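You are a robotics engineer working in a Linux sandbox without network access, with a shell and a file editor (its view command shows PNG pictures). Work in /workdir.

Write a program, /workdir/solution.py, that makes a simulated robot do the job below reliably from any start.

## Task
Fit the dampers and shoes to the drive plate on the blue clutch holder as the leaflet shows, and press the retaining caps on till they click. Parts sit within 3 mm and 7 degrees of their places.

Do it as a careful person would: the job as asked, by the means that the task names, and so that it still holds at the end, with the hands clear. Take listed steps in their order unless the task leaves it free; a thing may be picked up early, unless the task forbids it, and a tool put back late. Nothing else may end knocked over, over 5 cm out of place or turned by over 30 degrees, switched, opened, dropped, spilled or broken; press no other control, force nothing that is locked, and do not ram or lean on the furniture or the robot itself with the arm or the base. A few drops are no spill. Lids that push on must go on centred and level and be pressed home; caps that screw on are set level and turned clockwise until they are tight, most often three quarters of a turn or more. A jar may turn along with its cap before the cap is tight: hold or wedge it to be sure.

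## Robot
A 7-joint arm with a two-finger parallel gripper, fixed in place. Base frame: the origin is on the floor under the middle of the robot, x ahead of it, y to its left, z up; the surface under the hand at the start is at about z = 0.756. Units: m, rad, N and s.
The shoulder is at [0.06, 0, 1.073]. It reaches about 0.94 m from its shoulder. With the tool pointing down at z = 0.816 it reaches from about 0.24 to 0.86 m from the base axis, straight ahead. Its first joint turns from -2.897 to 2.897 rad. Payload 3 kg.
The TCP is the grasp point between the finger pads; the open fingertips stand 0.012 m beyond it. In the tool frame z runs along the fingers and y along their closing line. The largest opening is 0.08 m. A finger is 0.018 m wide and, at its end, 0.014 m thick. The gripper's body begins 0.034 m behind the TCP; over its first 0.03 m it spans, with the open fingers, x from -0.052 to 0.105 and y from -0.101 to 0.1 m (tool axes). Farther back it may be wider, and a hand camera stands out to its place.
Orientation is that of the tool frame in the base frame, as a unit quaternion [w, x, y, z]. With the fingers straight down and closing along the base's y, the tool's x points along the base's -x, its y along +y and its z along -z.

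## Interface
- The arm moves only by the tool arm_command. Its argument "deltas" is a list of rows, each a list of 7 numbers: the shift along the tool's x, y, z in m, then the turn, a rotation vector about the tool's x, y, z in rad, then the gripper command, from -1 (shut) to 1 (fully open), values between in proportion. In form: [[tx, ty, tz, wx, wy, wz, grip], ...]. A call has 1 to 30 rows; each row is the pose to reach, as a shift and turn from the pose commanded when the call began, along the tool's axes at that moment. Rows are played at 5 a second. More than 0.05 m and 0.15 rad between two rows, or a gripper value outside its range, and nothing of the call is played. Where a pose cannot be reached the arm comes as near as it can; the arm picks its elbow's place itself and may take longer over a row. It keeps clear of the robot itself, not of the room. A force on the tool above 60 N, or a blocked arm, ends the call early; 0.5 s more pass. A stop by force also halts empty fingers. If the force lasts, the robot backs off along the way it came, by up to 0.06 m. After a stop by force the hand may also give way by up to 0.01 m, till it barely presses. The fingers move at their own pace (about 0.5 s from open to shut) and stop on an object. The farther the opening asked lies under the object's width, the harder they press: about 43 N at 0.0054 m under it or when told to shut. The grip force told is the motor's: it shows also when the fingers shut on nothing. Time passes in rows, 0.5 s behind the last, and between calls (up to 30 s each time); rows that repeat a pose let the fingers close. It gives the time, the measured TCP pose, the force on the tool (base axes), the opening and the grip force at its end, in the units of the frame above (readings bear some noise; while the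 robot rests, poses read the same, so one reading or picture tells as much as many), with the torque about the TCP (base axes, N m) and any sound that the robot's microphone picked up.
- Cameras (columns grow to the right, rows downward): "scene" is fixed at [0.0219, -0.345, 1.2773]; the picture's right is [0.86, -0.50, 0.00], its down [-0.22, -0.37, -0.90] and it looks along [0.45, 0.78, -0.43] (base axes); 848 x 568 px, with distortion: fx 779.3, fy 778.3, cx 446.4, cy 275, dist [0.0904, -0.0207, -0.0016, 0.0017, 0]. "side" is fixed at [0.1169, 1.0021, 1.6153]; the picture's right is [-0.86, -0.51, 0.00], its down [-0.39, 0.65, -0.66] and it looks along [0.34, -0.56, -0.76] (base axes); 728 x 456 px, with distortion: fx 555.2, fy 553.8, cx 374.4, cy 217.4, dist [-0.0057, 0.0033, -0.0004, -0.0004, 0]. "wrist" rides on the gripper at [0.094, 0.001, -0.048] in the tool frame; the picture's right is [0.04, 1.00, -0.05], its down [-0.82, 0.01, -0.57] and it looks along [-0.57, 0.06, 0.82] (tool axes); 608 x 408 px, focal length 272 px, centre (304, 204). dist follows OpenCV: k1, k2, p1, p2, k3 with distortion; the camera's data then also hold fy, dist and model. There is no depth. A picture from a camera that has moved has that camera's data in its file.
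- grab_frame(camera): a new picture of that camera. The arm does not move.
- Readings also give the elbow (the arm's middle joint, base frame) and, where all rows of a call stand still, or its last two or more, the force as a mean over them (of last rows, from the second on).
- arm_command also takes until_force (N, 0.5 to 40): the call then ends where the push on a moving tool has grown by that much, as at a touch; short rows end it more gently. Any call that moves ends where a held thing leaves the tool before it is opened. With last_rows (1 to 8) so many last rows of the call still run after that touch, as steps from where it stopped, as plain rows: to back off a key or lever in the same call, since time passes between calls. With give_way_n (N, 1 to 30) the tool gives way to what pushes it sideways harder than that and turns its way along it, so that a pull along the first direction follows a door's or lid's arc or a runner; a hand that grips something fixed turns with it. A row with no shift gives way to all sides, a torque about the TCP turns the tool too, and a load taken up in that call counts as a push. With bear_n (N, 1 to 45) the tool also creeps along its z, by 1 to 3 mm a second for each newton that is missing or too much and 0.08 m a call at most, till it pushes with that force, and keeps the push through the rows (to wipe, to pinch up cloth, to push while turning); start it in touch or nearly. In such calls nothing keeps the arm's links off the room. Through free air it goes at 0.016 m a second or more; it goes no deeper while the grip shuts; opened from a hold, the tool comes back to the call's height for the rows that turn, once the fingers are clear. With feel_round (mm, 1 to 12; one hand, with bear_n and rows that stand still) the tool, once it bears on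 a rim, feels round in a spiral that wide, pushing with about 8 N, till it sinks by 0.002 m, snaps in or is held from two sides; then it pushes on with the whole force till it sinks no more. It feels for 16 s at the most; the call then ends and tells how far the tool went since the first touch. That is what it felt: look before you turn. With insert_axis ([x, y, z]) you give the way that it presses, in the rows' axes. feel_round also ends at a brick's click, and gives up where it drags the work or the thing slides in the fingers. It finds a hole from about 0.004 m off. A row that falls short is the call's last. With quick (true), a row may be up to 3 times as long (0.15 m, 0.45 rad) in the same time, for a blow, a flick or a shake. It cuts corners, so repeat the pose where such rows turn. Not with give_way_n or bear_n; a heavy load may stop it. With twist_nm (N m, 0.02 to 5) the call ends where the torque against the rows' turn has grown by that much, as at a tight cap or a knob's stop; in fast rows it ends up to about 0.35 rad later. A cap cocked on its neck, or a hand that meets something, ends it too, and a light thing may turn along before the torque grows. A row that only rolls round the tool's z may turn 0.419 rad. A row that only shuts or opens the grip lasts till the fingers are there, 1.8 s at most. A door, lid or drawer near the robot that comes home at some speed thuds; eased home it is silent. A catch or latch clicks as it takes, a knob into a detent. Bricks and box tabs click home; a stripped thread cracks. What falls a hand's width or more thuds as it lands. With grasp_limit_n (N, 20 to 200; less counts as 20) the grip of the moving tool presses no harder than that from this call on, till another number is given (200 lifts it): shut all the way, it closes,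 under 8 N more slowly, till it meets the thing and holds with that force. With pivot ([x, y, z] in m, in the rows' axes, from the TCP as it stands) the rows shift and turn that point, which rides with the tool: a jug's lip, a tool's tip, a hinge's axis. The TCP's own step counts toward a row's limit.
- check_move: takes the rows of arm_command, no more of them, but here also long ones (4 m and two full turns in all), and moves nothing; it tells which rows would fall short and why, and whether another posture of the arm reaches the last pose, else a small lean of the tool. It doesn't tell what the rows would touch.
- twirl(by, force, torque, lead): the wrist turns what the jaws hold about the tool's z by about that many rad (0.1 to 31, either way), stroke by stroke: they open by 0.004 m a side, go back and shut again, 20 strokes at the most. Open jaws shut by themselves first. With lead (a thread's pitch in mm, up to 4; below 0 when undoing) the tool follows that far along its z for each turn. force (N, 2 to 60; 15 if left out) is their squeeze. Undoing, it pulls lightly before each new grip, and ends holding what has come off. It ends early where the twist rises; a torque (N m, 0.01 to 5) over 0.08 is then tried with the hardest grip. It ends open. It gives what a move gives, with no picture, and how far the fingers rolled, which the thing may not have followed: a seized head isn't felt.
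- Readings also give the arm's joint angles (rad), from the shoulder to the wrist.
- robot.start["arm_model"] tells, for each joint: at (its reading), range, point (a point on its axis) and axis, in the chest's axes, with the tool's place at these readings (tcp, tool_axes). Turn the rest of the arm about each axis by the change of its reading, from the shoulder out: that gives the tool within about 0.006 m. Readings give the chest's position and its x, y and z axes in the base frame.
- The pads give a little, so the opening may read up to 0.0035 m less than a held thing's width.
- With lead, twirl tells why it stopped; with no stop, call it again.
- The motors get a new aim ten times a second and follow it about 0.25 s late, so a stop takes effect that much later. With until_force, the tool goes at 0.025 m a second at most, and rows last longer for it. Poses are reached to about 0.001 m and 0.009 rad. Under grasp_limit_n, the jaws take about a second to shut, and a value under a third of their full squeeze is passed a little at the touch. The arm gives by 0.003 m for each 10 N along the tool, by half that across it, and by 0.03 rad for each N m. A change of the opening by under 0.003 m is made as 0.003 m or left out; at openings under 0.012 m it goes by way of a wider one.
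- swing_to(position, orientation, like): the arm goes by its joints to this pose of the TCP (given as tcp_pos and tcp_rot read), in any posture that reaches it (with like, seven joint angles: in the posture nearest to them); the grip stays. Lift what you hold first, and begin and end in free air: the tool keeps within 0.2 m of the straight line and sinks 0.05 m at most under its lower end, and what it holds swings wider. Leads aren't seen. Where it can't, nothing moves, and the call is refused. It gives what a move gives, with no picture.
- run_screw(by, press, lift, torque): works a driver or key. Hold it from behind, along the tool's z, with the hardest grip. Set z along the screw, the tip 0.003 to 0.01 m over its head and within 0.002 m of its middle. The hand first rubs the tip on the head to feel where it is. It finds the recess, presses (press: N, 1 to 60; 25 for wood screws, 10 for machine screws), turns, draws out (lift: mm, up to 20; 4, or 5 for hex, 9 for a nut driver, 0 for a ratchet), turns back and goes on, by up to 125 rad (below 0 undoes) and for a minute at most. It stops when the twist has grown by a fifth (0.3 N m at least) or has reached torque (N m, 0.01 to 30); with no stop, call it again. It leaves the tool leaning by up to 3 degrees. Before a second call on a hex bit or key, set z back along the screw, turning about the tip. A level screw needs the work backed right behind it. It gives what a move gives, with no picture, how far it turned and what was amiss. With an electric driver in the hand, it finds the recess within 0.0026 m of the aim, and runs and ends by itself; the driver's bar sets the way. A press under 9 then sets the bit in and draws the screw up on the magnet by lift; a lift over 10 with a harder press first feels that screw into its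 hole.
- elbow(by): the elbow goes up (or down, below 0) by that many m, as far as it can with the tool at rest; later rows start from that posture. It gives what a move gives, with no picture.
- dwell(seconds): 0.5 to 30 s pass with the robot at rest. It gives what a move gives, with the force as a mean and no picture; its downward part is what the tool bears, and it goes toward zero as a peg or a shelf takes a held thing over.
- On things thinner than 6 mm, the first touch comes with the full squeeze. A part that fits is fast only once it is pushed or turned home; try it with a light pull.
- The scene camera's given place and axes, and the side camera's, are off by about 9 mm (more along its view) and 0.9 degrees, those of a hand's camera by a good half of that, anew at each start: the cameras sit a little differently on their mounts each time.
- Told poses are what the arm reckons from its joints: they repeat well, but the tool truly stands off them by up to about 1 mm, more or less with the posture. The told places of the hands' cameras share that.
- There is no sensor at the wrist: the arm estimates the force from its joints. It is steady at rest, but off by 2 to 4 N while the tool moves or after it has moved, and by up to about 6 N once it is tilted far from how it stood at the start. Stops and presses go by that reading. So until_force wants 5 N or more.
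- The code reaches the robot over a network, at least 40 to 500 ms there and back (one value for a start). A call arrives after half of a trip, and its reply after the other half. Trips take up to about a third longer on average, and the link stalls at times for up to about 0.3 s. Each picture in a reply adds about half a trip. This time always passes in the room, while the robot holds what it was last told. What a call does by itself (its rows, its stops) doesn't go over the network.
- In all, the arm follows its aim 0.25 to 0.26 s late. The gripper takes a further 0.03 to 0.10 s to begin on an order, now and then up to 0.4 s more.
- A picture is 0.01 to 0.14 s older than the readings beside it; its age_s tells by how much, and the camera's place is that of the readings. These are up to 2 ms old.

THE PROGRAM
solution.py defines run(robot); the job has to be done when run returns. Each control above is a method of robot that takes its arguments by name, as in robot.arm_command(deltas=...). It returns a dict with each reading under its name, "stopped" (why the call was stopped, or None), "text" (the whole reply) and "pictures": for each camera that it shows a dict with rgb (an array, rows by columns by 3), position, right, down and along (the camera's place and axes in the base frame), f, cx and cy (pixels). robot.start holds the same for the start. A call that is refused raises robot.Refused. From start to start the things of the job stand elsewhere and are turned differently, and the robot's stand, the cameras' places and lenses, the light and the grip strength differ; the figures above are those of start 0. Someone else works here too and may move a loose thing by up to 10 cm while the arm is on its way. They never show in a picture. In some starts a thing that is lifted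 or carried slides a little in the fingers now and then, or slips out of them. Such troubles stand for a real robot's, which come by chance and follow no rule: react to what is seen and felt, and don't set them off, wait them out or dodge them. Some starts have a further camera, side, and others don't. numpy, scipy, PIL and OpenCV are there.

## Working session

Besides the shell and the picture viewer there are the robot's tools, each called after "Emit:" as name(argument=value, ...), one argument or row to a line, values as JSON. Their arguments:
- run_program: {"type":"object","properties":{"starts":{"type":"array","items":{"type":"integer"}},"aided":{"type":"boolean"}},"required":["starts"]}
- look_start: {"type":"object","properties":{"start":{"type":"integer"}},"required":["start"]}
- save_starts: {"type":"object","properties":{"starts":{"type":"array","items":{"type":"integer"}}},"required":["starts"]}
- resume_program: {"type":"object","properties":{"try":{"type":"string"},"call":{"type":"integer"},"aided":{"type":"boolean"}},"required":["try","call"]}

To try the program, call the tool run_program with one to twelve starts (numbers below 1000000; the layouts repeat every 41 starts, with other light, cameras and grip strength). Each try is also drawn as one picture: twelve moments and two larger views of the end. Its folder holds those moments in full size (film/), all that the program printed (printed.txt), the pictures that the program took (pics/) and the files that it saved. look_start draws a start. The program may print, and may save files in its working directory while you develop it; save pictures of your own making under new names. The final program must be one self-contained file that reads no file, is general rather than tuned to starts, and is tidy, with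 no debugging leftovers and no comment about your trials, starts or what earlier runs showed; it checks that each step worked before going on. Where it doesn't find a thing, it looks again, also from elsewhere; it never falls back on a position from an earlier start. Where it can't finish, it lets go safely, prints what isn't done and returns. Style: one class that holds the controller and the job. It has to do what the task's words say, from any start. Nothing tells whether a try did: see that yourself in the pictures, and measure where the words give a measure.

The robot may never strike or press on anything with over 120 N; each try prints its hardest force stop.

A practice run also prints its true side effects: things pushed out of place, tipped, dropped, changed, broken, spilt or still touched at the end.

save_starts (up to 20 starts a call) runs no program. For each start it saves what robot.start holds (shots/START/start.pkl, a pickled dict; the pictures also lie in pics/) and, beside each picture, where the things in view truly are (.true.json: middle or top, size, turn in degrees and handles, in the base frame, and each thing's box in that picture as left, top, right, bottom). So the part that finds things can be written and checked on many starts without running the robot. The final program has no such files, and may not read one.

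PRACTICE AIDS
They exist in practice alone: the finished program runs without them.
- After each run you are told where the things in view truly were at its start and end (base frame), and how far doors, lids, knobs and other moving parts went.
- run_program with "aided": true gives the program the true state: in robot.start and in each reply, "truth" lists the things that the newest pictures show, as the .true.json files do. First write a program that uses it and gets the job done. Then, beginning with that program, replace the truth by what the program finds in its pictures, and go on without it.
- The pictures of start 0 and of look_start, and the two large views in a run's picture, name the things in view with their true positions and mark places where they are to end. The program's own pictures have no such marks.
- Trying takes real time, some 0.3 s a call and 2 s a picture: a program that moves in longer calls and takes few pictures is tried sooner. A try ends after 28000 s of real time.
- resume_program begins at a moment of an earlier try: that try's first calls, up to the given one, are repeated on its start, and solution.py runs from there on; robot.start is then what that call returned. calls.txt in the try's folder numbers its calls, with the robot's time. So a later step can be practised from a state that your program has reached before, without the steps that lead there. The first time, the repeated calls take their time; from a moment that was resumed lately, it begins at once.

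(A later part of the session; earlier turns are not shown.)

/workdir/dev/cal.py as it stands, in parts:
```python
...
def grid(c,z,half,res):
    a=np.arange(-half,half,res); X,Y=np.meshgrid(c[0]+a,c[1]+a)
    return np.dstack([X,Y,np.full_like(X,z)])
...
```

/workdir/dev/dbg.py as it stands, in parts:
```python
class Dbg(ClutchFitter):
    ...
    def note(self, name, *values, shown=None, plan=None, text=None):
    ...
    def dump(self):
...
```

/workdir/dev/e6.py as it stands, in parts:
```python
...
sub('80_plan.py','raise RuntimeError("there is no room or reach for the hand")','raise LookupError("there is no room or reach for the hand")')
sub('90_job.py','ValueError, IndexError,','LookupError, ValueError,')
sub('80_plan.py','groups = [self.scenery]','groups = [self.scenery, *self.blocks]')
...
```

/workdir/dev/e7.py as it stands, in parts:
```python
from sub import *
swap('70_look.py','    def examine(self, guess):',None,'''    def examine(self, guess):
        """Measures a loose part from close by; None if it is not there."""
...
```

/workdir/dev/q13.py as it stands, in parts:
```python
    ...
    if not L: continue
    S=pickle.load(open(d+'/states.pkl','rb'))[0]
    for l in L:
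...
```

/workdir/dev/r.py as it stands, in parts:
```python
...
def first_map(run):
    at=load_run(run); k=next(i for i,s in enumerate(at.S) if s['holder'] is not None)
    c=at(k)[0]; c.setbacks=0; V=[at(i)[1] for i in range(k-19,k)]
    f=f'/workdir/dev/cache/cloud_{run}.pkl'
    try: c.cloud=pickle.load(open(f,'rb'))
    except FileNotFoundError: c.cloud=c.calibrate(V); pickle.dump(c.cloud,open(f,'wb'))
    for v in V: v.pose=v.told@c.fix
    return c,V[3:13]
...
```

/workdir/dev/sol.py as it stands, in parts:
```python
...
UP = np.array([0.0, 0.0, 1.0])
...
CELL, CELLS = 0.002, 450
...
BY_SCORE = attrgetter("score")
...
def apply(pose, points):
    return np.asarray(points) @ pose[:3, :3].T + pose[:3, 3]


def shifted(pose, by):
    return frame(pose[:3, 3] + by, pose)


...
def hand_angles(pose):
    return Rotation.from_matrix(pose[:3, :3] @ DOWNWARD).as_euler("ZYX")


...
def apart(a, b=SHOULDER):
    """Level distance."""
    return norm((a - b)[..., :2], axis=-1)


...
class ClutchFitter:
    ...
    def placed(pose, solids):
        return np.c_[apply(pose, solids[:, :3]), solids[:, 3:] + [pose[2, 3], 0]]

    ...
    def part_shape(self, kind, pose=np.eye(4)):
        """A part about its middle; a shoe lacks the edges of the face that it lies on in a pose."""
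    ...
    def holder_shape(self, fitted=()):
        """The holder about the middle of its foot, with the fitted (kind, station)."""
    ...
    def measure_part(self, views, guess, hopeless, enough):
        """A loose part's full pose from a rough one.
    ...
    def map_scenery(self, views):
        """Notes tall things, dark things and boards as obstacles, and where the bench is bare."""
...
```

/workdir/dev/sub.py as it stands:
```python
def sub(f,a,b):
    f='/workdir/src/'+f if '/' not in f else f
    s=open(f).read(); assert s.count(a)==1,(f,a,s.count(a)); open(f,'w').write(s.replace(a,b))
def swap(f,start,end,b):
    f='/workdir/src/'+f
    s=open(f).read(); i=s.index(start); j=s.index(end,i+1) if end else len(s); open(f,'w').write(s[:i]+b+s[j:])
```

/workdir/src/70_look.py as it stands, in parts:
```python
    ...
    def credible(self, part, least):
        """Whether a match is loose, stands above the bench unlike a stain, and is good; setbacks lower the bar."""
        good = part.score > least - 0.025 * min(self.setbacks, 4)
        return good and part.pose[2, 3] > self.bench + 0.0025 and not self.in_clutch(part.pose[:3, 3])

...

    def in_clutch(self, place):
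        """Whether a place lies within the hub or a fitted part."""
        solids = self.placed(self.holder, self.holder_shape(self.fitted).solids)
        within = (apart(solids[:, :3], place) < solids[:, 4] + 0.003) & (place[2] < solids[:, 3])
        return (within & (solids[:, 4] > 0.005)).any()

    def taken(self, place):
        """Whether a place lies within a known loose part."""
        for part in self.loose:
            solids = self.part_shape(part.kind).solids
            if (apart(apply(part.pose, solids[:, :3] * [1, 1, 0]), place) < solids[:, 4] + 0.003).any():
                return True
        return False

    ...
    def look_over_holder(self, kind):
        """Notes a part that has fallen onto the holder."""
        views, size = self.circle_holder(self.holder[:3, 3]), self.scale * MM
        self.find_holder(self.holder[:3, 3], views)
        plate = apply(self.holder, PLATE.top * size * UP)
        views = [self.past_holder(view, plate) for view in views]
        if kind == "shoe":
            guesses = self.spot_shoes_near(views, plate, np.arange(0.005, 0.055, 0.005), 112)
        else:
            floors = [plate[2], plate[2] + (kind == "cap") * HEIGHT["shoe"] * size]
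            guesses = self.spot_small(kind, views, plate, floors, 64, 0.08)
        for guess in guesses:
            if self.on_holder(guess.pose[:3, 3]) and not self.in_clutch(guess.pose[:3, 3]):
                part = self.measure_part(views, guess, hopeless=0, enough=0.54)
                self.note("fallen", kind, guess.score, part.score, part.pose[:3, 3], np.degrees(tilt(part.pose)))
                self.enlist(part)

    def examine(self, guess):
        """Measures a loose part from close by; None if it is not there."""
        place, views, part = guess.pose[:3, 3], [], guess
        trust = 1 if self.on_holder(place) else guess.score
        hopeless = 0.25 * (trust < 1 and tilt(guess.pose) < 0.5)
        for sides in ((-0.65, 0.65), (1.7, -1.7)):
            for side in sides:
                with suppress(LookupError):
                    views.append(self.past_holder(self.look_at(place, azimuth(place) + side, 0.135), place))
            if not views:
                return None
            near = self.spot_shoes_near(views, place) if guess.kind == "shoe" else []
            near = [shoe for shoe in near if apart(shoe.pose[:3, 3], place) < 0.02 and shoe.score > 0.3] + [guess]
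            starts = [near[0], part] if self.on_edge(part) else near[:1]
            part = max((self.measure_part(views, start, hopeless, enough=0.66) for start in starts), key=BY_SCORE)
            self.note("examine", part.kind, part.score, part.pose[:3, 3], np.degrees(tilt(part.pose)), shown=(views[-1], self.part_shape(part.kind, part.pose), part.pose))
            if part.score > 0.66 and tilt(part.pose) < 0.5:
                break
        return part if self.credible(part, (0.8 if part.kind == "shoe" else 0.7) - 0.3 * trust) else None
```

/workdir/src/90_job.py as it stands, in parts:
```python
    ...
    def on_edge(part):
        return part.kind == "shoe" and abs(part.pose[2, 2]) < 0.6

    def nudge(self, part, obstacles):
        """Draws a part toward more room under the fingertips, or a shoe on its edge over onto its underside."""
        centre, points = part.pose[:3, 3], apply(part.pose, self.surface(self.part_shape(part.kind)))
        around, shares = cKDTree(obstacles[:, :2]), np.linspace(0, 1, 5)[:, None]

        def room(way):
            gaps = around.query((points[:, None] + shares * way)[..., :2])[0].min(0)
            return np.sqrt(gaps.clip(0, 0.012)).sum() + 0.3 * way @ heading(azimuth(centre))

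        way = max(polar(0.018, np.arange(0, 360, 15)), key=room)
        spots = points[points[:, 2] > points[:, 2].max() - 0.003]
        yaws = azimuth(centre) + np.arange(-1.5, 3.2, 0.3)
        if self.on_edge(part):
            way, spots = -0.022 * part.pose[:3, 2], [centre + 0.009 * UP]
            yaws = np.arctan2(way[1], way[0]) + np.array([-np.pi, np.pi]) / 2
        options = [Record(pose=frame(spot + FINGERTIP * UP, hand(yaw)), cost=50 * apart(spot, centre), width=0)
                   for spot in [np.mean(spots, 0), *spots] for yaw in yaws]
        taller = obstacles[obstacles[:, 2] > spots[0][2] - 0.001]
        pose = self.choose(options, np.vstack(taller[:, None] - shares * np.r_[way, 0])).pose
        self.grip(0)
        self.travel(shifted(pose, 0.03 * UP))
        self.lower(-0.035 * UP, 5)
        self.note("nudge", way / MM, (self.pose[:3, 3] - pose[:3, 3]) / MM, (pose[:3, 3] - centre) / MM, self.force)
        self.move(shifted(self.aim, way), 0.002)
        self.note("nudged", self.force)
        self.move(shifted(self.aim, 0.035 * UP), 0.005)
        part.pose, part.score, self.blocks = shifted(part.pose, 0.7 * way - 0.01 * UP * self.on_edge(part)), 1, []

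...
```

View /workdir/dev/o.png

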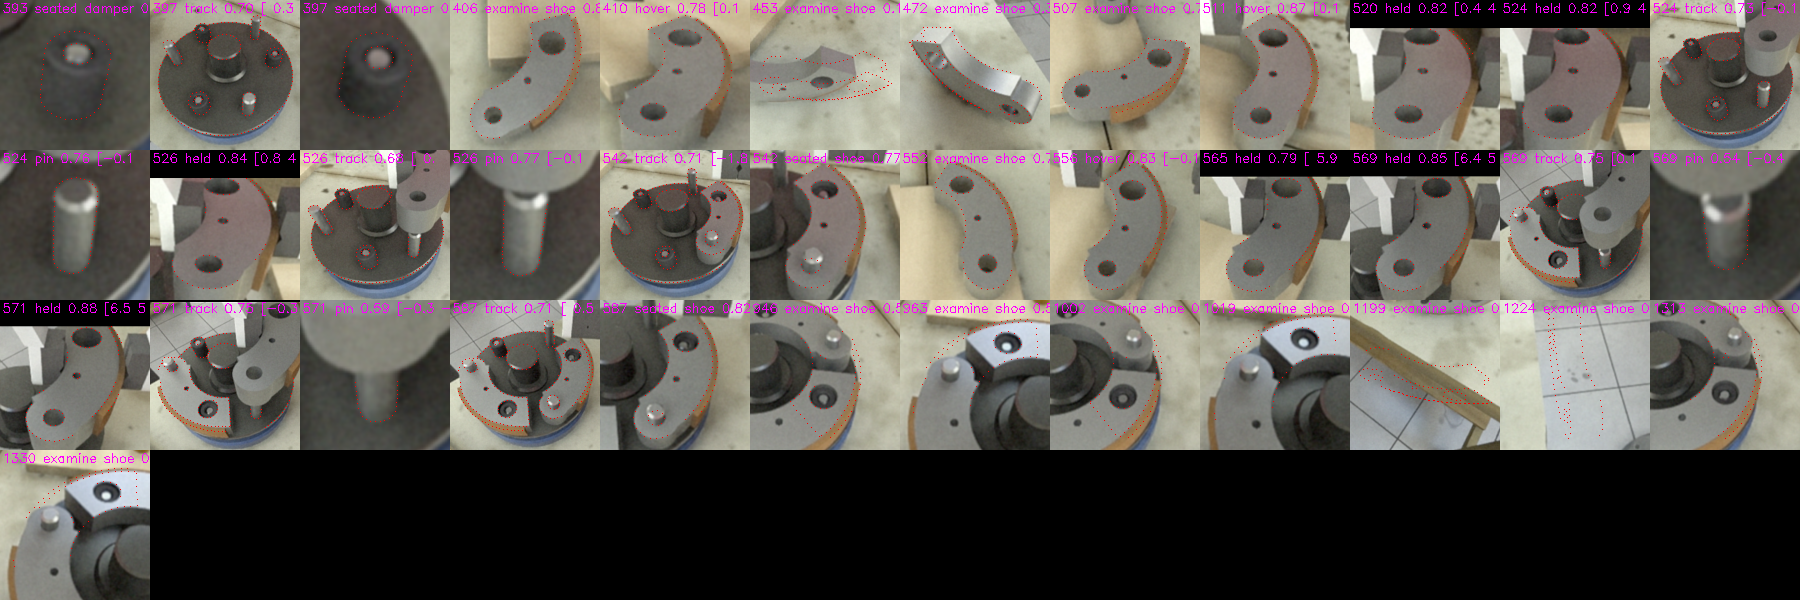

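```bash
cd /workdir/dev; cat > e8.py <<'EOF'
from sub import *
sub('70_look.py','''for start in starts), key=BY_SCORE)
''','''for start in starts), key=BY_SCORE)
            if self.on_edge(part):
                part = self.measure_part(views, part, 0, enough=0.55)
''')
swap('70_look.py','    def in_clutch(','    def taken(','''    def in_clutch(self, part):
        """Whether a match lies within the hub or the fitted parts."""
        solids = self.placed(self.holder, self.holder_shape(self.fitted).solids)
        spine = apply(part.pose, self.part_shape(part.kind).solids[:, None, :3] * [1, 1, 0])
        within = (apart(solids[:, :3], spine) < solids[:, 4] + 0.003) & (spine[..., 2] < solids[:, 3])
        return (within & (solids[:, 4] > 0.005)).any(1).mean() > 0.3

''')
sub('70_look.py','self.in_clutch(part.pose[:3, 3])','self.in_clutch(part)')
sub('70_look.py','self.in_clutch(guess.pose[:3, 3])','self.in_clutch(guess)')
sub('90_job.py','''"""Draws a part toward more room under the fingertips, or a shoe on its edge over onto its underside."""''','''"""Draws a part toward more room under the fingertips, or pushes a shoe on its edge over."""''')
sub('90_job.py','''            way, spots = -0.022 * part.pose[:3, 2], [centre + 0.009 * UP]
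            yaws = np.arctan2(way[1], way[0]) + np.array([-np.pi, np.pi]) / 2
''','''            way, spots = 0.011 * UP - 0.022 * part.pose[:3, 2], [centre + 0.005 * UP + 0.02 * part.pose[:3, 2]]
            yaws = np.arctan2(way[1], way[0]) + np.array([0, np.pi])
''')
sub('90_job.py','shifted(part.pose, 0.7 * way - 0.01 * UP * self.on_edge(part))','shifted(part.pose, way * [0.7, 0.7, -1])')
EOF
python e8.py; cat > inj2.py <<'EOF'


KINDS = ("shoe",)


class Inj(Dbg):
    flips = 0

    def shoe_grasps(self, part):
        for o in super().shoe_grasps(part):
            if self.flips < 1 + len(self.fitted) and part.pose[2, 2] > 0 and self.flips < 2:
                o.cost += 15 * (hand_angles(o.pose)[1] + 0.56); o.ready = False; self.flip = True
            yield o

    flip = False

    def righting_pitch(self, kind, axis):
        if self.flip:
            self.flip = False; self.flips += 1; self.note('INJECT flip')
            return 1.48, 0
        return super().righting_pitch(kind, axis)

    def attempt(self, step, *a):
        if self.setbacks > 2 and step == self.fit_next: return False
        return super().attempt(step, *a)


def run(robot):
    c = Inj(robot)
    try:
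        c.run()
    finally:
        c.dump()
EOF
cd ..; dev/mk.sh dev/dbg.py dev/inj2.py
```

```text
(no output)
```

Emit:
run_program(
  starts=[28,34,30,37],
  aided=true,
)

```text
start 28: the program ran to its end; ended at 654 s after 215 calls; force stops 0; side effects: none; picture: runs/028_start28/film.png
truly, at the start (base frame, m): clutch holder middle [0.684, 0.178, 0.791], turned -33.0 degrees; rubber damper middle [0.69, -0.029, 0.774], turned 165.0 degrees; clutch shoe middle [0.606, 0.486, 0.773], turned -98.0 degrees; rubber damper middle [0.582, 0.022, 0.774], turned 130.0 degrees; clutch shoe middle [0.731, 0.401, 0.774], turned 131.0 degrees; rubber damper middle [0.634, 0.036, 0.774], turned 122.0 degrees; clutch shoe middle [0.823, 0.463, 0.774], turned -100.0 degrees; retaining cap middle [0.754, -0.03, 0.763], turned 112.0 degrees; retaining cap middle [0.599, -0.009, 0.773], turned -102.0 degrees; retaining cap middle [0.594, 0.05, 0.773], turned -174.0 degrees
truly, at the end (base frame, m): clutch holder middle [0.684, 0.178, 0.791], turned -33.0 degrees; rubber damper middle [0.691, -0.026, 0.774], turned 164.0 degrees; clutch shoe middle [0.718, 0.165, 0.806], turned -64.0 degrees; rubber damper middle [0.583, 0.026, 0.774], turned 130.0 degrees; clutch shoe middle [0.653, -0.047, 0.78], turned 161.0 degrees; rubber damper middle [0.635, 0.04, 0.774], turned 122.0 degrees; clutch shoe middle [0.561, -0.08, 0.78], turned -100.0 degrees; retaining cap middle [0.754, -0.03, 0.763], turned 112.0 degrees; retaining cap middle [0.6, -0.006, 0.773], turned -102.0 degrees; retaining cap middle [0.596, 0.054, 0.773], turned -175.0 degrees; damper board middle [0.667, 0.021, 0.762], turned -109.0 degrees
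Setback: the shoe had to be nudged.
Setback: the shoe had to be nudged.
Setback: the shoe had to be nudged.
Setback: the shoe had to be nudged.
Not done: 2 shoe(s) not fitted.

start 34: the program ran to its end; ended at 647 s after 341 calls; force stops 0; side effects: none; picture: runs/028_start34/film.png
truly, at the start (base frame, m): clutch holder middle [0.447, 0.3, 0.789], turned 149.0 degrees; rubber damper middle [0.504, 0.062, 0.774], turned -79.0 degrees; clutch shoe middle [0.391, 0.438, 0.776], turned 100.0 degrees; rubber damper middle [0.529, 0.18, 0.774], turned -98.0 degrees; clutch shoe middle [0.497, 0.45, 0.776], turned 16.0 degrees; rubber damper middle [0.575, 0.165, 0.774], turned -74.0 degrees; clutch shoe middle [0.556, 0.523, 0.776], turned 35.0 degrees; retaining cap middle [0.556, 0.125, 0.773], turned 60.0 degrees; retaining cap middle [0.616, 0.065, 0.764], turned -1.0 degrees; retaining cap middle [0.427, 0.131, 0.764], turned -161.0 degrees; shoe board middle [0.481, 0.452, 0.764], turned -83.0 degrees
truly, at the end (base frame, m): clutch holder middle [0.447, 0.299, 0.789], turned 152.0 degrees; rubber damper middle [0.504, 0.062, 0.774], turned -79.0 degrees; clutch shoe middle [0.404, 0.646, 0.765], turned -168.0 degrees; rubber damper middle [0.529, 0.18, 0.774], turned -98.0 degrees; clutch shoe middle [0.455, 0.266, 0.801], turned -123.0 degrees; rubber damper middle [0.575, 0.165, 0.774], turned -74.0 degrees; clutch shoe middle [0.538, 0.013, 0.765], turned -130.0 degrees; retaining cap middle [0.556, 0.125, 0.773], turned 60.0 degrees; retaining cap middle [0.616, 0.065, 0.764], turned -1.0 degrees; retaining cap middle [0.427, 0.131, 0.764], turned -161.0 degrees; damper board middle [0.547, 0.141, 0.763], turned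 -62.0 degrees; rag middle [0.782, -0.067, 0.777], its own corners [[0.775, -0.056, 0.768], [0.81, -0.077, 0.759], [0.937, -0.026, 0.76], [0.706, 0.003, 0.764]], 45% lying open; broken clip middle [0.661, 0.264, 0.76], turned -120.0 degrees
Setback: the shoe is not home on its pin.
Setback: the shoe does not go onto its pin.
Setback: the shoe does not go onto its pin.
Not done: 3 shoe(s) not fitted.

start 30: the program ran to its end; ended at 663 s after 338 calls; force stops 0; side effects: cl shoe0 on the floor; picture: runs/028_start30/film.png
truly, at the start (base frame, m): clutch holder middle [0.142, 0.499, 0.782], turned 77.0 degrees; rubber damper middle [0.288, 0.39, 0.767], turned 34.0 degrees; clutch shoe middle [0.017, 0.567, 0.764], turned -29.0 degrees; rubber damper middle [0.344, 0.482, 0.767], turned 17.0 degrees; clutch shoe middle [0.104, 0.707, 0.767], turned -62.0 degrees; rubber damper middle [0.308, 0.455, 0.767], turned -124.0 degrees; clutch shoe middle [0.03, 0.766, 0.767], turned 21.0 degrees; retaining cap middle [0.238, 0.382, 0.766], turned -34.0 degrees; retaining cap middle [0.25, 0.442, 0.766], turned 177.0 degrees; retaining cap middle [0.391, 0.498, 0.755], turned 178.0 degrees; shoe board middle [0.003, 0.683, 0.755], turned -40.0 degrees; damper board middle [0.277, 0.437, 0.755], turned -22.0 degrees; broken clip middle [0.27, 0.679, 0.752], turned -61.0 degrees
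truly, at the end (base frame, m): clutch holder middle [0.143, 0.522, 0.782], turned 84.0 degrees; rubber damper middle [0.288, 0.39, 0.767], turned 34.0 degrees; clutch shoe middle [-0.444, 0.378, 0.012], turned 155.0 degrees; rubber damper middle [0.344, 0.482, 0.767], turned 17.0 degrees; clutch shoe middle [0.269, 0.59, 0.758], turned -60.0 degrees; rubber damper middle [0.308, 0.455, 0.767], turned -124.0 degrees; clutch shoe middle [0.174, 0.508, 0.796], turned -68.0 degrees; retaining cap middle [0.238, 0.382, 0.766], turned -34.0 degrees; retaining cap middle [0.25, 0.442, 0.766], turned 177.0 degrees; retaining cap middle [0.391, 0.498, 0.755], turned 178.0 degrees; damper board middle [0.277, 0.437, 0.755], turned -22.0 degrees; broken clip middle [0.27, 0.679, 0.752], turned -61.0 degrees
Setback: the shoe is not home on its pin.
Setback: the shoe does not go onto its pin.
Setback: the shoe does not go onto its pin.
Not done: 3 shoe(s) not fitted.

start 37: the program ran to its end; ended at 1020 s after 493 calls; force stops 1, the hardest at 60 N; side effects: none; picture: runs/028_start37/film.png
truly, at the start (base frame, m): clutch holder middle [0.226, 0.637, 0.785], turned -11.0 degrees; rubber damper middle [0.381, 0.521, 0.771], turned 98.0 degrees; clutch shoe middle [0.086, 0.651, 0.773], turned -124.0 degrees; rubber damper middle [0.399, 0.646, 0.771], turned 2.0 degrees; clutch shoe middle [0.089, 0.717, 0.773], turned -58.0 degrees; rubber damper middle [0.328, 0.542, 0.771], turned 42.0 degrees; clutch shoe middle [0.105, 0.816, 0.773], turned -121.0 degrees; retaining cap middle [0.435, 0.569, 0.77], turned -68.0 degrees; retaining cap middle [0.461, 0.593, 0.77], turned 133.0 degrees; retaining cap middle [0.383, 0.445, 0.76],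 turned -163.0 degrees; shoe board middle [0.1, 0.733, 0.76], turned -7.0 degrees; damper board middle [0.397, 0.564, 0.76], turned -27.0 degrees
truly, at the end (base frame, m): clutch holder middle [0.224, 0.646, 0.785], turned -7.0 degrees; rubber damper middle [0.381, 0.521, 0.771], turned 98.0 degrees; clutch shoe middle [0.209, 0.615, 0.798], turned -162.0 degrees; rubber damper middle [0.399, 0.646, 0.771], turned 2.0 degrees; clutch shoe middle [0.259, 0.648, 0.798], turned -42.0 degrees; rubber damper middle [0.328, 0.542, 0.771], turned 42.0 degrees; clutch shoe middle [0.54, 0.462, 0.775], turned 15.0 degrees; retaining cap middle [0.435, 0.569, 0.77], turned -68.0 degrees; retaining cap middle [0.461, 0.593, 0.77], turned 133.0 degrees; retaining cap middle [0.383, 0.445, 0.76], turned -163.0 degrees; damper board middle [0.397, 0.564, 0.76], turned -27.0 degrees
Setback: the holder could not be measured.
Setback: the shoe had to be nudged.
Setback: the shoe had to be nudged.
Not done: 2 shoe(s) not fitted.
```

```bash
cd /workdir; for s in 28 34 30 37; do echo == $s; grep -v -E " (held|pin|felt|chk|list|hover|grip|released|map|nudged|fallen) " runs/028_start$s/notes.txt | head -48 | cut -c1-130; done
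```

```text
== 28
79 holder 0.81 1.08
126 examine shoe 0.79 [0.825 0.46  0.774] 0.29 T[ 0.5  0.2 -0.5] 0 #20
126 grasp 5.75 5.75 [-26.6 -26.9  -0.3] False
143 INJECT flip 
143 set down 1.32 1.32 [ 0.615 -0.114  0.809] [-49.4  84.8  -0. ]
156 STOP fit_next>set_down>put_at>lower stopped in row 12: the force on the tool changed by as much as was asked; the commanded po
158 touch [-0.  -0.4  4.5] [-2.3  0.5  3.1]
185 examine shoe 0.45 [ 0.603 -0.106  0.779] 91.17 T[ 1.1 -0.7 -2.4] 90 #23
214 examine shoe 0.65 [ 0.605 -0.106  0.776] 90.11 T[-0.3 -0.6  0.2] 90 #25
262 nudge [-20.    9.2  11. ] [ 0.  -0.2 -5.2] [18.2 -8.4 17. ] [-0.4  1.6  1. ]
269 SETBACK the shoe had to be nudged
288 examine shoe 0.78 [0.608 0.483 0.774] 14.09 T[ 0.1  0.2 -0.3] 14 #27
288 grasp 0.83 0.83 [ -6.2 -10.6  -9.4] True
312 track 0.77 [-0.1 -0.   0. ] 0.06 #30
315 track 0.78 [ 0.1 -0.1  0. ] -0.02 #31
326 lowered [ 0.2 -0.2  2.3] 24.75 [-0.8  0.5 -1.5]
335 track 0.75 [-0.6  0.3  0. ] 0.14 #32
335 seated shoe 0.76 0.50 [-0.  -0.   0.2] #32
348 examine shoe 0.82 [0.728 0.402 0.774] 0.21 T[-0.3 -0.6 -0.3] 0 #34
348 grasp 4.09 4.09 [ 51.6 -32.    0.2] False
364 INJECT flip 
364 set down 1.18 1.18 [ 0.624 -0.1    0.809] [-51.   84.8  -0. ]
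407 examine shoe 0.80 [ 0.638 -0.08   0.776] 89.77 T[-0.2 -0.6  0.4] 90 #37
437 examine shoe 0.74 [ 0.638 -0.08   0.776] 89.90 T[-0.2 -0.5  0.3] 90 #39
467 nudge [ 9.9 19.7 11. ] [ 0.3 -0.3 -4.4] [ -9.  -17.9  17. ] [-1.3 -0.2  1.4]
474 SETBACK the shoe had to be nudged
487 examine shoe 0.69 [ 0.58  -0.083  0.776] 90.02 T[-0.6 -0.4  0.3] 90 #41
517 examine shoe 0.67 [ 0.579 -0.083  0.776] 90.02 T[-0.5 -0.4  0.1] 90 #43
551 nudge [-21.7   3.4  11. ] [ 0.5 -1.  -4. ] [19.8 -3.1 17. ] [1.4 0.4 2.2]
558 SETBACK the shoe had to be nudged
576 examine shoe 0.75 [ 0.646 -0.063  0.776] 90.15 T[0.5 0.  0.4] 90 #45
606 examine shoe 0.72 [ 0.646 -0.063  0.776] 89.55 T[0.4 0.1 0.3] 90 #47
638 nudge [ 9.2 20.  10.8] [ 0.4 -0.6 -4.6] [ -8.4 -18.2  17.2] [-0.5  0.7  1.6]
645 SETBACK the shoe had to be nudged
== 34
63 holder 0.77 0.94
102 examine shoe 0.78 [0.388 0.439 0.776] 0.14 T[-0.3  1.3 -0.3] 0 #20
102 grasp 3.69 3.69 [178.7 -32.   -0.2] False
119 INJECT flip 
119 set down 0.64 0.64 [0.385 0.597 0.811] [102.   84.8   0. ]
157 examine shoe 0.29 [0.413 0.626 0.775] 87.37 T[ -9.   19.9 -13.7] 0 #23
179 examine shoe 0.27 [0.393 0.638 0.773] 95.49 T[ 11.4   8.7 -11.5] 0 #25
218 examine shoe 0.82 [0.499 0.452 0.776] 0.70 T[-0.   1.4 -0.4] 0 #27
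218 grasp 0.14 0.14 [102.1  -0.1  -0.7] True
237 track 0.78 [-0.6 -0.3  0. ] 0.05 #30
239 track 0.78 [-0.1  0.1  0. ] 0.06 #31
248 lowered [-0.3 -0.3  4.5] 21.48 [ 0.9 -1.4 -0.6]
254 track 0.58 [-0.4  1.6  0. ] -0.93 #32
254 seated shoe 0.28 0.50 [-0.  -0.   6.6] #32
257 track 0.56 [ 0.2 -0.3  0. ] -0.05 #33
257 seated shoe 0.31 0.50 [ 0.  -0.   6.5] #33
261 track 0.55 [ 0.8 -0.1 -0. ] 0.42 #34
261 seated shoe 0.30 0.50 [-0.  -0.  -0.8] #34
267 track 0.63 [-0.8  0.6  0. ] -0.38 #35
267 seated shoe 0.47 0.50 [-0.  -0.   3.5] #35
267 SETBACK the shoe is not home on its pin
278 examine shoe 0.82 [0.557 0.526 0.776] 0.64 T[-0.4  0.9  0.2] 0 #37
278 grasp 0.71 0.75 [111.5  10.2  -0.6] True
301 track 0.73 [ 0.  -0.6  0. ] 0.04 #40
303 track 0.67 [ 0.3  0.7 -0. ] 0.46 #41
311 STOP fit_held>thread>slide_on>lower stopped in row 7: the force on the tool changed by as much as was asked; the commanded pos
312 lowered [-0.   0.  14.3] 21.48 [-0.3 -0.8  1.7]
318 wiggled [-3.6 -3.6  8.6]
319 lowered [-0.   0.  14.3] 21.48 [-0.9 -0.6  1.6]
321 track 0.71 [ 0.4  0.1 -0. ] 0.02 #42
330 lowered [-0.3 -0.3 14.6] 21.48 [-0.6 -0.2  1.9]
335 wiggled [-3.7 -3.6  9.6]
337 lowered [-0.3 -0.3 14.6] 21.48 [-1.  -0.8  1.5]
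338 track 0.71 [-0.1 -0.  -0. ] -0.11 #43
347 lowered [-0.8 -0.1 20.5] 21.48 [-1.9 -0.8  0.7]
353 wiggled [-2.1 -2.2 -2.4]
355 lowered [-1.1 -0.8 14.3] 21.48 [ 1.6 -1.2  0. ]
361 wiggled [-5.  -4.9  9.6]
362 lowered [-1.  -0.9 14.2] 21.48 [-2.2 -1.2  1.6]
364 track 0.72 [ 0.  -0.7 -0. ] 0.87 #44
372 lowered [ 0.9 -0.6 14.3] 21.48 [-0.6 -3.8  2.2]
378 wiggled [-1.2 -6.1  9.6]
379 lowered [ 0.9 -0.5 14.3] 21.48 [-1.8 -4.8  3.4]
381 track 0.72 [ 0.   0.4 -0. ] 0.04 #45
389 lowered [-0.6  0.8 14.5] 21.48 [-1.3 -1.3  0.9]
395 wiggled [-5.3 -1.4  8.8]
396 lowered [-0.6  0.8 14.5] 21.48 [-1.  -1.4  0.6]
398 track 0.69 [-0.1 -0.5 -0. ] 0.10 #46
== 30
66 holder 0.76 1.00
109 examine shoe 0.81 [0.02  0.568 0.764] 10.89 T[0.4 0.2 0.1] 11 #20
109 grasp 4.12 4.18 [ 14.6 -29.4   6. ] False
122 INJECT flip 
122 set down 0.54 0.54 [-0.134  0.421  0.803] [25.7 84.8  0. ]
157 examine shoe 0.18 [-0.119  0.423  0.768] 88.40 T[261.5  75.9  13.9] 0 #23
181 examine shoe 0.17 [-0.102  0.441  0.782] 94.84 T[244.4  57.9   0.3] 0 #25
221 examine shoe 0.76 [0.031 0.769 0.767] 0.47 T[ 0.5  0.  -0.4] 0 #27
221 grasp 0.36 2.01 [77.7  0.   0.5] True
240 track 0.76 [0.1 0.3 0. ] 0.04 #30
242 track 0.75 [-0.2 -0.1  0. ] 0.03 #31
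251 lowered [ 0.5 -0.3  5.7] 22.92 [ 0.9 -0.2 -1.9]
257 track 0.53 [-1.1  0.6  0. ] -0.01 #32
257 seated shoe 0.28 0.50 [0.  0.  6.4] #32
260 track 0.55 [-0.3 -0.2  0. ] -0.01 #33
260 seated shoe 0.26 0.50 [-0.   0.   6.8] #33
264 track 0.53 [-0.   0.6  0. ] -0.06 #34
264 seated shoe 0.24 0.50 [0.  0.  2.8] #34
270 track 0.62 [ 0.5 -0.6  0. ] 0.22 #35
270 seated shoe 0.48 0.50 [ 0.  -0.   2.8] #35
270 SETBACK the shoe is not home on its pin
280 examine shoe 0.79 [0.107 0.707 0.767] 0.25 T[ 0.6 -0.6 -0.1] 0 #37
280 grasp -0.00 -0.00 [-16.    0.2  -0.2] True
297 track 0.67 [-0.3  0.9 -0. ] 0.27 #40
299 track 0.65 [ 0.1  0.  -0. ] 0.19 #41
306 STOP fit_held>thread>slide_on>lower stopped in row 4: the force on the tool changed by as much as was asked; the commanded pos
310 lowered [ 0.8 -0.6 15.8] 22.92 [0.3 0.3 1.2]
315 wiggled [0.4 0.8 5.6]
317 lowered [ 0.9  0.6 15.8] 22.92 [ 1.   1.  -0.2]
318 track 0.62 [0.7 1.  0. ] 0.40 #42
327 lowered [-0.3 -0.5 15.7] 22.92 [0.4 0.9 0.7]
333 wiggled [ 0.9 -4.7  6.8]
334 lowered [-0.1  0.7 15.9] 22.92 [ 1.9 -1.9 -0.5]
336 track 0.67 [ 0.1  2.5 -0. ] 0.38 #43
345 lowered [ 0.3  1.2 23.8] 22.92 [ 1.4  1.5 -3.1]
350 wiggled [0.3 0.7 4.6]
352 lowered [ 0.5  1.8 23.6] 22.92 [-0.3  0.8 -0.1]
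353 track 0.64 [-0.1  0.2 -0. ] -0.04 #44
361 lowered [-0.8  0.7 23.8] 22.92 [ 0.7  1.2 -1.6]
366 wiggled [-1.5  0.  -2.2]
369 lowered [-0.5 -0.6 15.7] 22.92 [0.4 0.6 0.6]
375 wiggled [0.3 1.4 4.1]
376 lowered [-0.5  0.9 15.7] 22.92 [ 0.6  0.5 -2. ]
378 track 0.66 [-0.9  3.4 -0. ] -0.24 #45
387 lowered [-0.9 -0.2 15.7] 22.92 [1.5 0.9 0.6]
393 wiggled [-0.2 -0.3  6.7]
394 lowered [-0.8  0.1 15.7] 22.92 [ 1.4  2.1 -1.3]
396 track 0.64 [ 0.4 -0.2 -0. ] 0.01 #46
== 37
61 holder 0.76 0.95
89 examine shoe 0.84 [0.092 0.716 0.773] 0.12 T[0.7 0.1 0.3] 0 #20
89 grasp 3.70 3.70 [-12.8 -31.9  -0.1] False
103 INJECT flip 
103 set down 1.17 1.17 [0.485 0.457 0.808] [-76.1  84.8  -0. ]
136 examine shoe 0.82 [0.484 0.449 0.762] 0.27 T[ 0.4 -0.1 -0.2] 0 #23
136 grasp 0.11 0.11 [87.9  0.2 -0.2] True
154 track 0.72 [0.3 0.2 0. ] 0.08 #26
156 track 0.70 [-0.8  0.6 -0. ] 0.59 #27
164 lowered [0.4 0.2 5. ] 21.81 [ 1.2 -1.9 -3.7]
171 track 0.55 [-3.  -0.4  0. ] 0.00 #28
171 seated shoe 0.28 0.50 [-0.   0.   6.6] #28
173 track 0.60 [ 0.2 -0.   0. ] -0.02 #29
173 seated shoe 0.45 0.50 [-0.   0.   5.4] #29
177 track 0.50 [-0.4  0.   0. ] -0.02 #30
210 holder 0.60 0.95
230 track 0.64 [-0.1 -0.1  0. ] 0.07 #40
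230 seated shoe 0.64 0.50 [-0.   0.1  2.4] #40
243 pressed False [ 1.2 -3.4 15.3] [ 0.4  0.3 -0. ] [-0.6 -0.4 -8. ]
246 track 0.63 [0.  0.2 0. ] 0.04 #41
246 seated shoe 0.45 0.50 [ 0.1 -0.   3.7] #41
249 track 0.61 [0.1 0.1 0. ] -0.13 #42
249 seated shoe 0.47 0.50 [ 0.1 -0.   4.3] #42
253 track 0.49 [-0. -0.  0.] 0.18 #43
285 holder 0.59 0.95
306 track 0.64 [-0.1 -0.1 -0. ] 0.03 #53
306 seated shoe 0.67 0.50 [-0.   0.1  2.3] #53
323 pressed False [ 0.2 -6.8 39.2] [1.4 0.1 0.1] [  0.6  -1.6 -14.4]
326 track 0.66 [0.2 1.9 0. ] 0.79 #54
326 seated shoe 0.53 0.50 [ 0.1 -0.   3.2] #54
347 STOP make_sure>drive_home>tamp>press stopped in row 2: the force on the tool passed its limit at 60 N (the readings are from a
347 pressed False [1.7 1.5 0.9] [ 1.1  0.  -0. ] [ -0.5  -3.3 -20.8]
351 track 0.47 [2.  3.4 0. ] -0.83 #55
383 holder 0.60 0.95
402 track 0.63 [-0.  -0.4  0. ] -0.03 #65
402 seated shoe 0.46 0.50 [ 0.1 -0.   3.2] #65
406 track 0.51 [0.1 0.5 0. ] 0.20 #66
406 seated shoe 0.27 0.50 [0.1 0.  6. ] #66
411 track 0.65 [-0.  -0.3  0. ] 0.02 #67
411 seated shoe 0.62 0.50 [-0.   0.1  2.2] #67
419 examine shoe 0.75 [0.106 0.813 0.772] 0.14 T[-0.3 -0.2  0.7] 0 #69
419 grasp 3.68 3.68 [-75.9 -32.   -0.2] False
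434 INJECT flip 
434 set down 1.28 1.28 [0.484 0.457 0.808] [-76.2  84.8  -0. ]
466 examine shoe 0.30 [0.488 0.47  0.774] 83.67 #72
490 examine shoe 0.28 [0.49  0.477 0.768] 95.43 #74
530 examine shoe 0.78 [0.087 0.648 0.773] 0.53 #76
530 grasp 0.11 0.11 [-79.3   0.3  -0.5] True
```

```bash
cd /workdir; for f in runs/0{19,2[0-8]}_start*/notes.txt; do grep -B3 -H "SLIP" $f | grep -E "SLIP|grip |held" | sed 's/runs.//; s/.notes.txt//' | cut -c1-120; done
```

```text
022_start11-345 held 0.86 [ 1.3  4.3 17.6] [-0.2 -0.2  0. ] 25.30 T[-0.4 -0.4  1.3] 0 #59
022_start11:351 SLIP shoe from holder 39 height 78
022_start15-199 grip 10.40 13.41 [-0.1  0.3  0.4]
022_start15-202 held 0.78 [-0.  -0.   8.1] [0. 0. 0.] 10.40 T[ 0.   0.3 -0.2] 0 #36
022_start15:206 SLIP damper from holder 86 height 115
022_start27-236 grip 28.00 28.34 [-0.1 -0.7 -0.7]
022_start27-239 held 0.80 [-10.1   7.   14.4] [-1.1  0.3 -2.4] 28.00 T[-0.4 -0.1  0.3] 0 #44
022_start27:241 SLIP shoe from holder 203 height 116
023_start13-184 grip 10.50 13.47 [-0.   0.  -0.4]
023_start13-187 held 0.70 [-0.   0.5  7.5] [-0. -0. -0.] 10.50 T[ 0.2 -0.9  0.3] 0 #36
023_start13:191 SLIP damper from holder 50 height 115
025_start12-494 grip 25.70 26.19 [-0.5 -0.3  0.2]
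025_start12-497 held 0.83 [-9.2  6.6 13.1] [-0.4 -0.1  0. ] 25.70 T[-1.1 -0.8 -0.1] 0 #79
025_start12:501 SLIP shoe from holder 87 height 115
025_start24-737 grip 25.90 26.23 [-0.5  0.4  1.1]
025_start24:740 SLIP shoe from holder 28 height 86
025_start25-112 grip 9.90 12.06 [0.  0.1 0. ]
025_start25:114 SLIP damper from holder 115 height 50
026_start28-732 grip 29.10 29.30 [-0.1  0.2  0.7]
026_start28:735 SLIP shoe from holder 310 height 46
027_start28-246 grip 11.70 13.84 [ 0.3 -0.1  0.1]
027_start28-250 held 0.81 [ 0.  -0.1  7.2] [-0.  0. -0.] 11.70 T[ 0.3 -0.4  0. ] 0 #36
027_start28:253 SLIP damper from holder 122 height 115
```

```bash
cd /workdir; python - <<'EOF'
import cv2,numpy as np
im=cv2.imread('/workdir/runs/028_start30/plan.png')
c=np.array([0.142,0.499]); p=(np.array([-0.134,0.421])-c)/.002+450
cv2.circle(im,(int(p[0]),int(899-p[1])),8,(255,0,255),2)
cv2.imwrite('/workdir/dev/o.png',im[200:750,100:800])
EOF
```

```text
(no output)
```

View /workdir/dev/o.png

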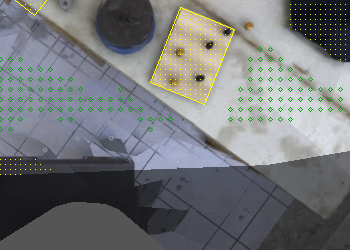

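```bash
cd /workdir/dev; ls cache | grep cloud | wc -l; ls -d ../runs/0{19,2*}_start* | wc -l; cat q14.py | head -20; cat > q16.py <<'EOF'
from r import *
from multiprocessing import Pool
import os
runs={}
for d in sorted(glob.glob('/workdir/runs/0[12]*_start*')):
    if os.path.exists(d+'/states.pkl'): runs[int(d.split('start')[-1])]=d.split('/')[-1]
def f(run):
    try:
        c,V=first_map(run); out={}
        c.note=lambda *a,**k:out.update(k); c.map_scenery(V); img,grid,bench=out['plan']
        im=np.nan_to_num(np.exp(img)-10).clip(0,255).astype(np.uint8)[...,::-1].copy()
        px=lambda p:tuple(np.round((p[:2]-grid[0,0,:2])/CELL).astype(int).tolist())
        cl=np.unique(c.cloud,axis=0)
        if '-p' in sys.argv:
            for p in cl[abs(cl[:,2]-c.bench)<.006]: cv2.circle(im,px(p),1,(0,0,255),-1)
        for p in c.free_spots: cv2.circle(im,px(p),3,(0,160,0),-1)
        cv2.drawContours(im,cv2.findContours(bench.astype(np.uint8),cv2.RETR_LIST,cv2.CHAIN_APPROX_SIMPLE)[0],-1,(255,0,0),2)
        im=cv2.resize(im[::-1],(270,270),interpolation=cv2.INTER_AREA); cv2.putText(im,run.split('start')[1]+' n%d'%len(c.free_spots),(3,15),0,.55,(255,0,255),2); return im
    except Exception as e:
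        print(run,repr(e)); return np.zeros((270,270,3),np.uint8)
t=Pool(4).map(f,[runs[k] for k in sorted(runs)]); t+=[t[0]*0]*(-len(t)%7)
cv2.imwrite('o.png',np.vstack([np.hstack(t[i:i+7]) for i in range(0,len(t),7)]))
EOF
nproc; time python q16.py -p
```

```text
34
57
from r import *
from multiprocessing import Pool
cv2.setNumThreads(1)
runs={}
for d in sorted(glob.glob('/workdir/runs/02[1-9]_start*')): runs[int(d.split('start')[-1])]=d.split('/')[-1]
def one(run):
    c,V=first_map(run); c.map_scenery(V); S=load_run(run).S
    B={t['name']:t for s in S[:22] for t in s['truth'] if t['name'].endswith('board') and 'size' in t}
    P=c.scenery[abs(c.scenery[:,3]-.0025)<1e-6,:3]; out=np.full(len(P),9.); cov=[]
    for t in B.values():
        l=abs((P-t['centre'])@turn(UP*np.radians(t['yaw'])))[:,:2]-np.array(t['size'][:2])/2
        out=np.minimum(out,l.max(1))
        cor=box((-.5,.5),(-.5,.5),[0])*t['size']@turn(UP*np.radians(t['yaw'])).T+t['centre']
        cov.append(round(1e3*apart(cor[:,None],P).min(1).max()))
    return run.split('start')[-1],round(out.max()*1e3),cov
if __name__=='__main__':
    print([r for r in Pool(4).map(one,runs.values()) if r[1]>5 or max(r[2])>6],len(runs))
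2
real	0m50.915s
user	1m36.126s
sys	0m3.012s
```

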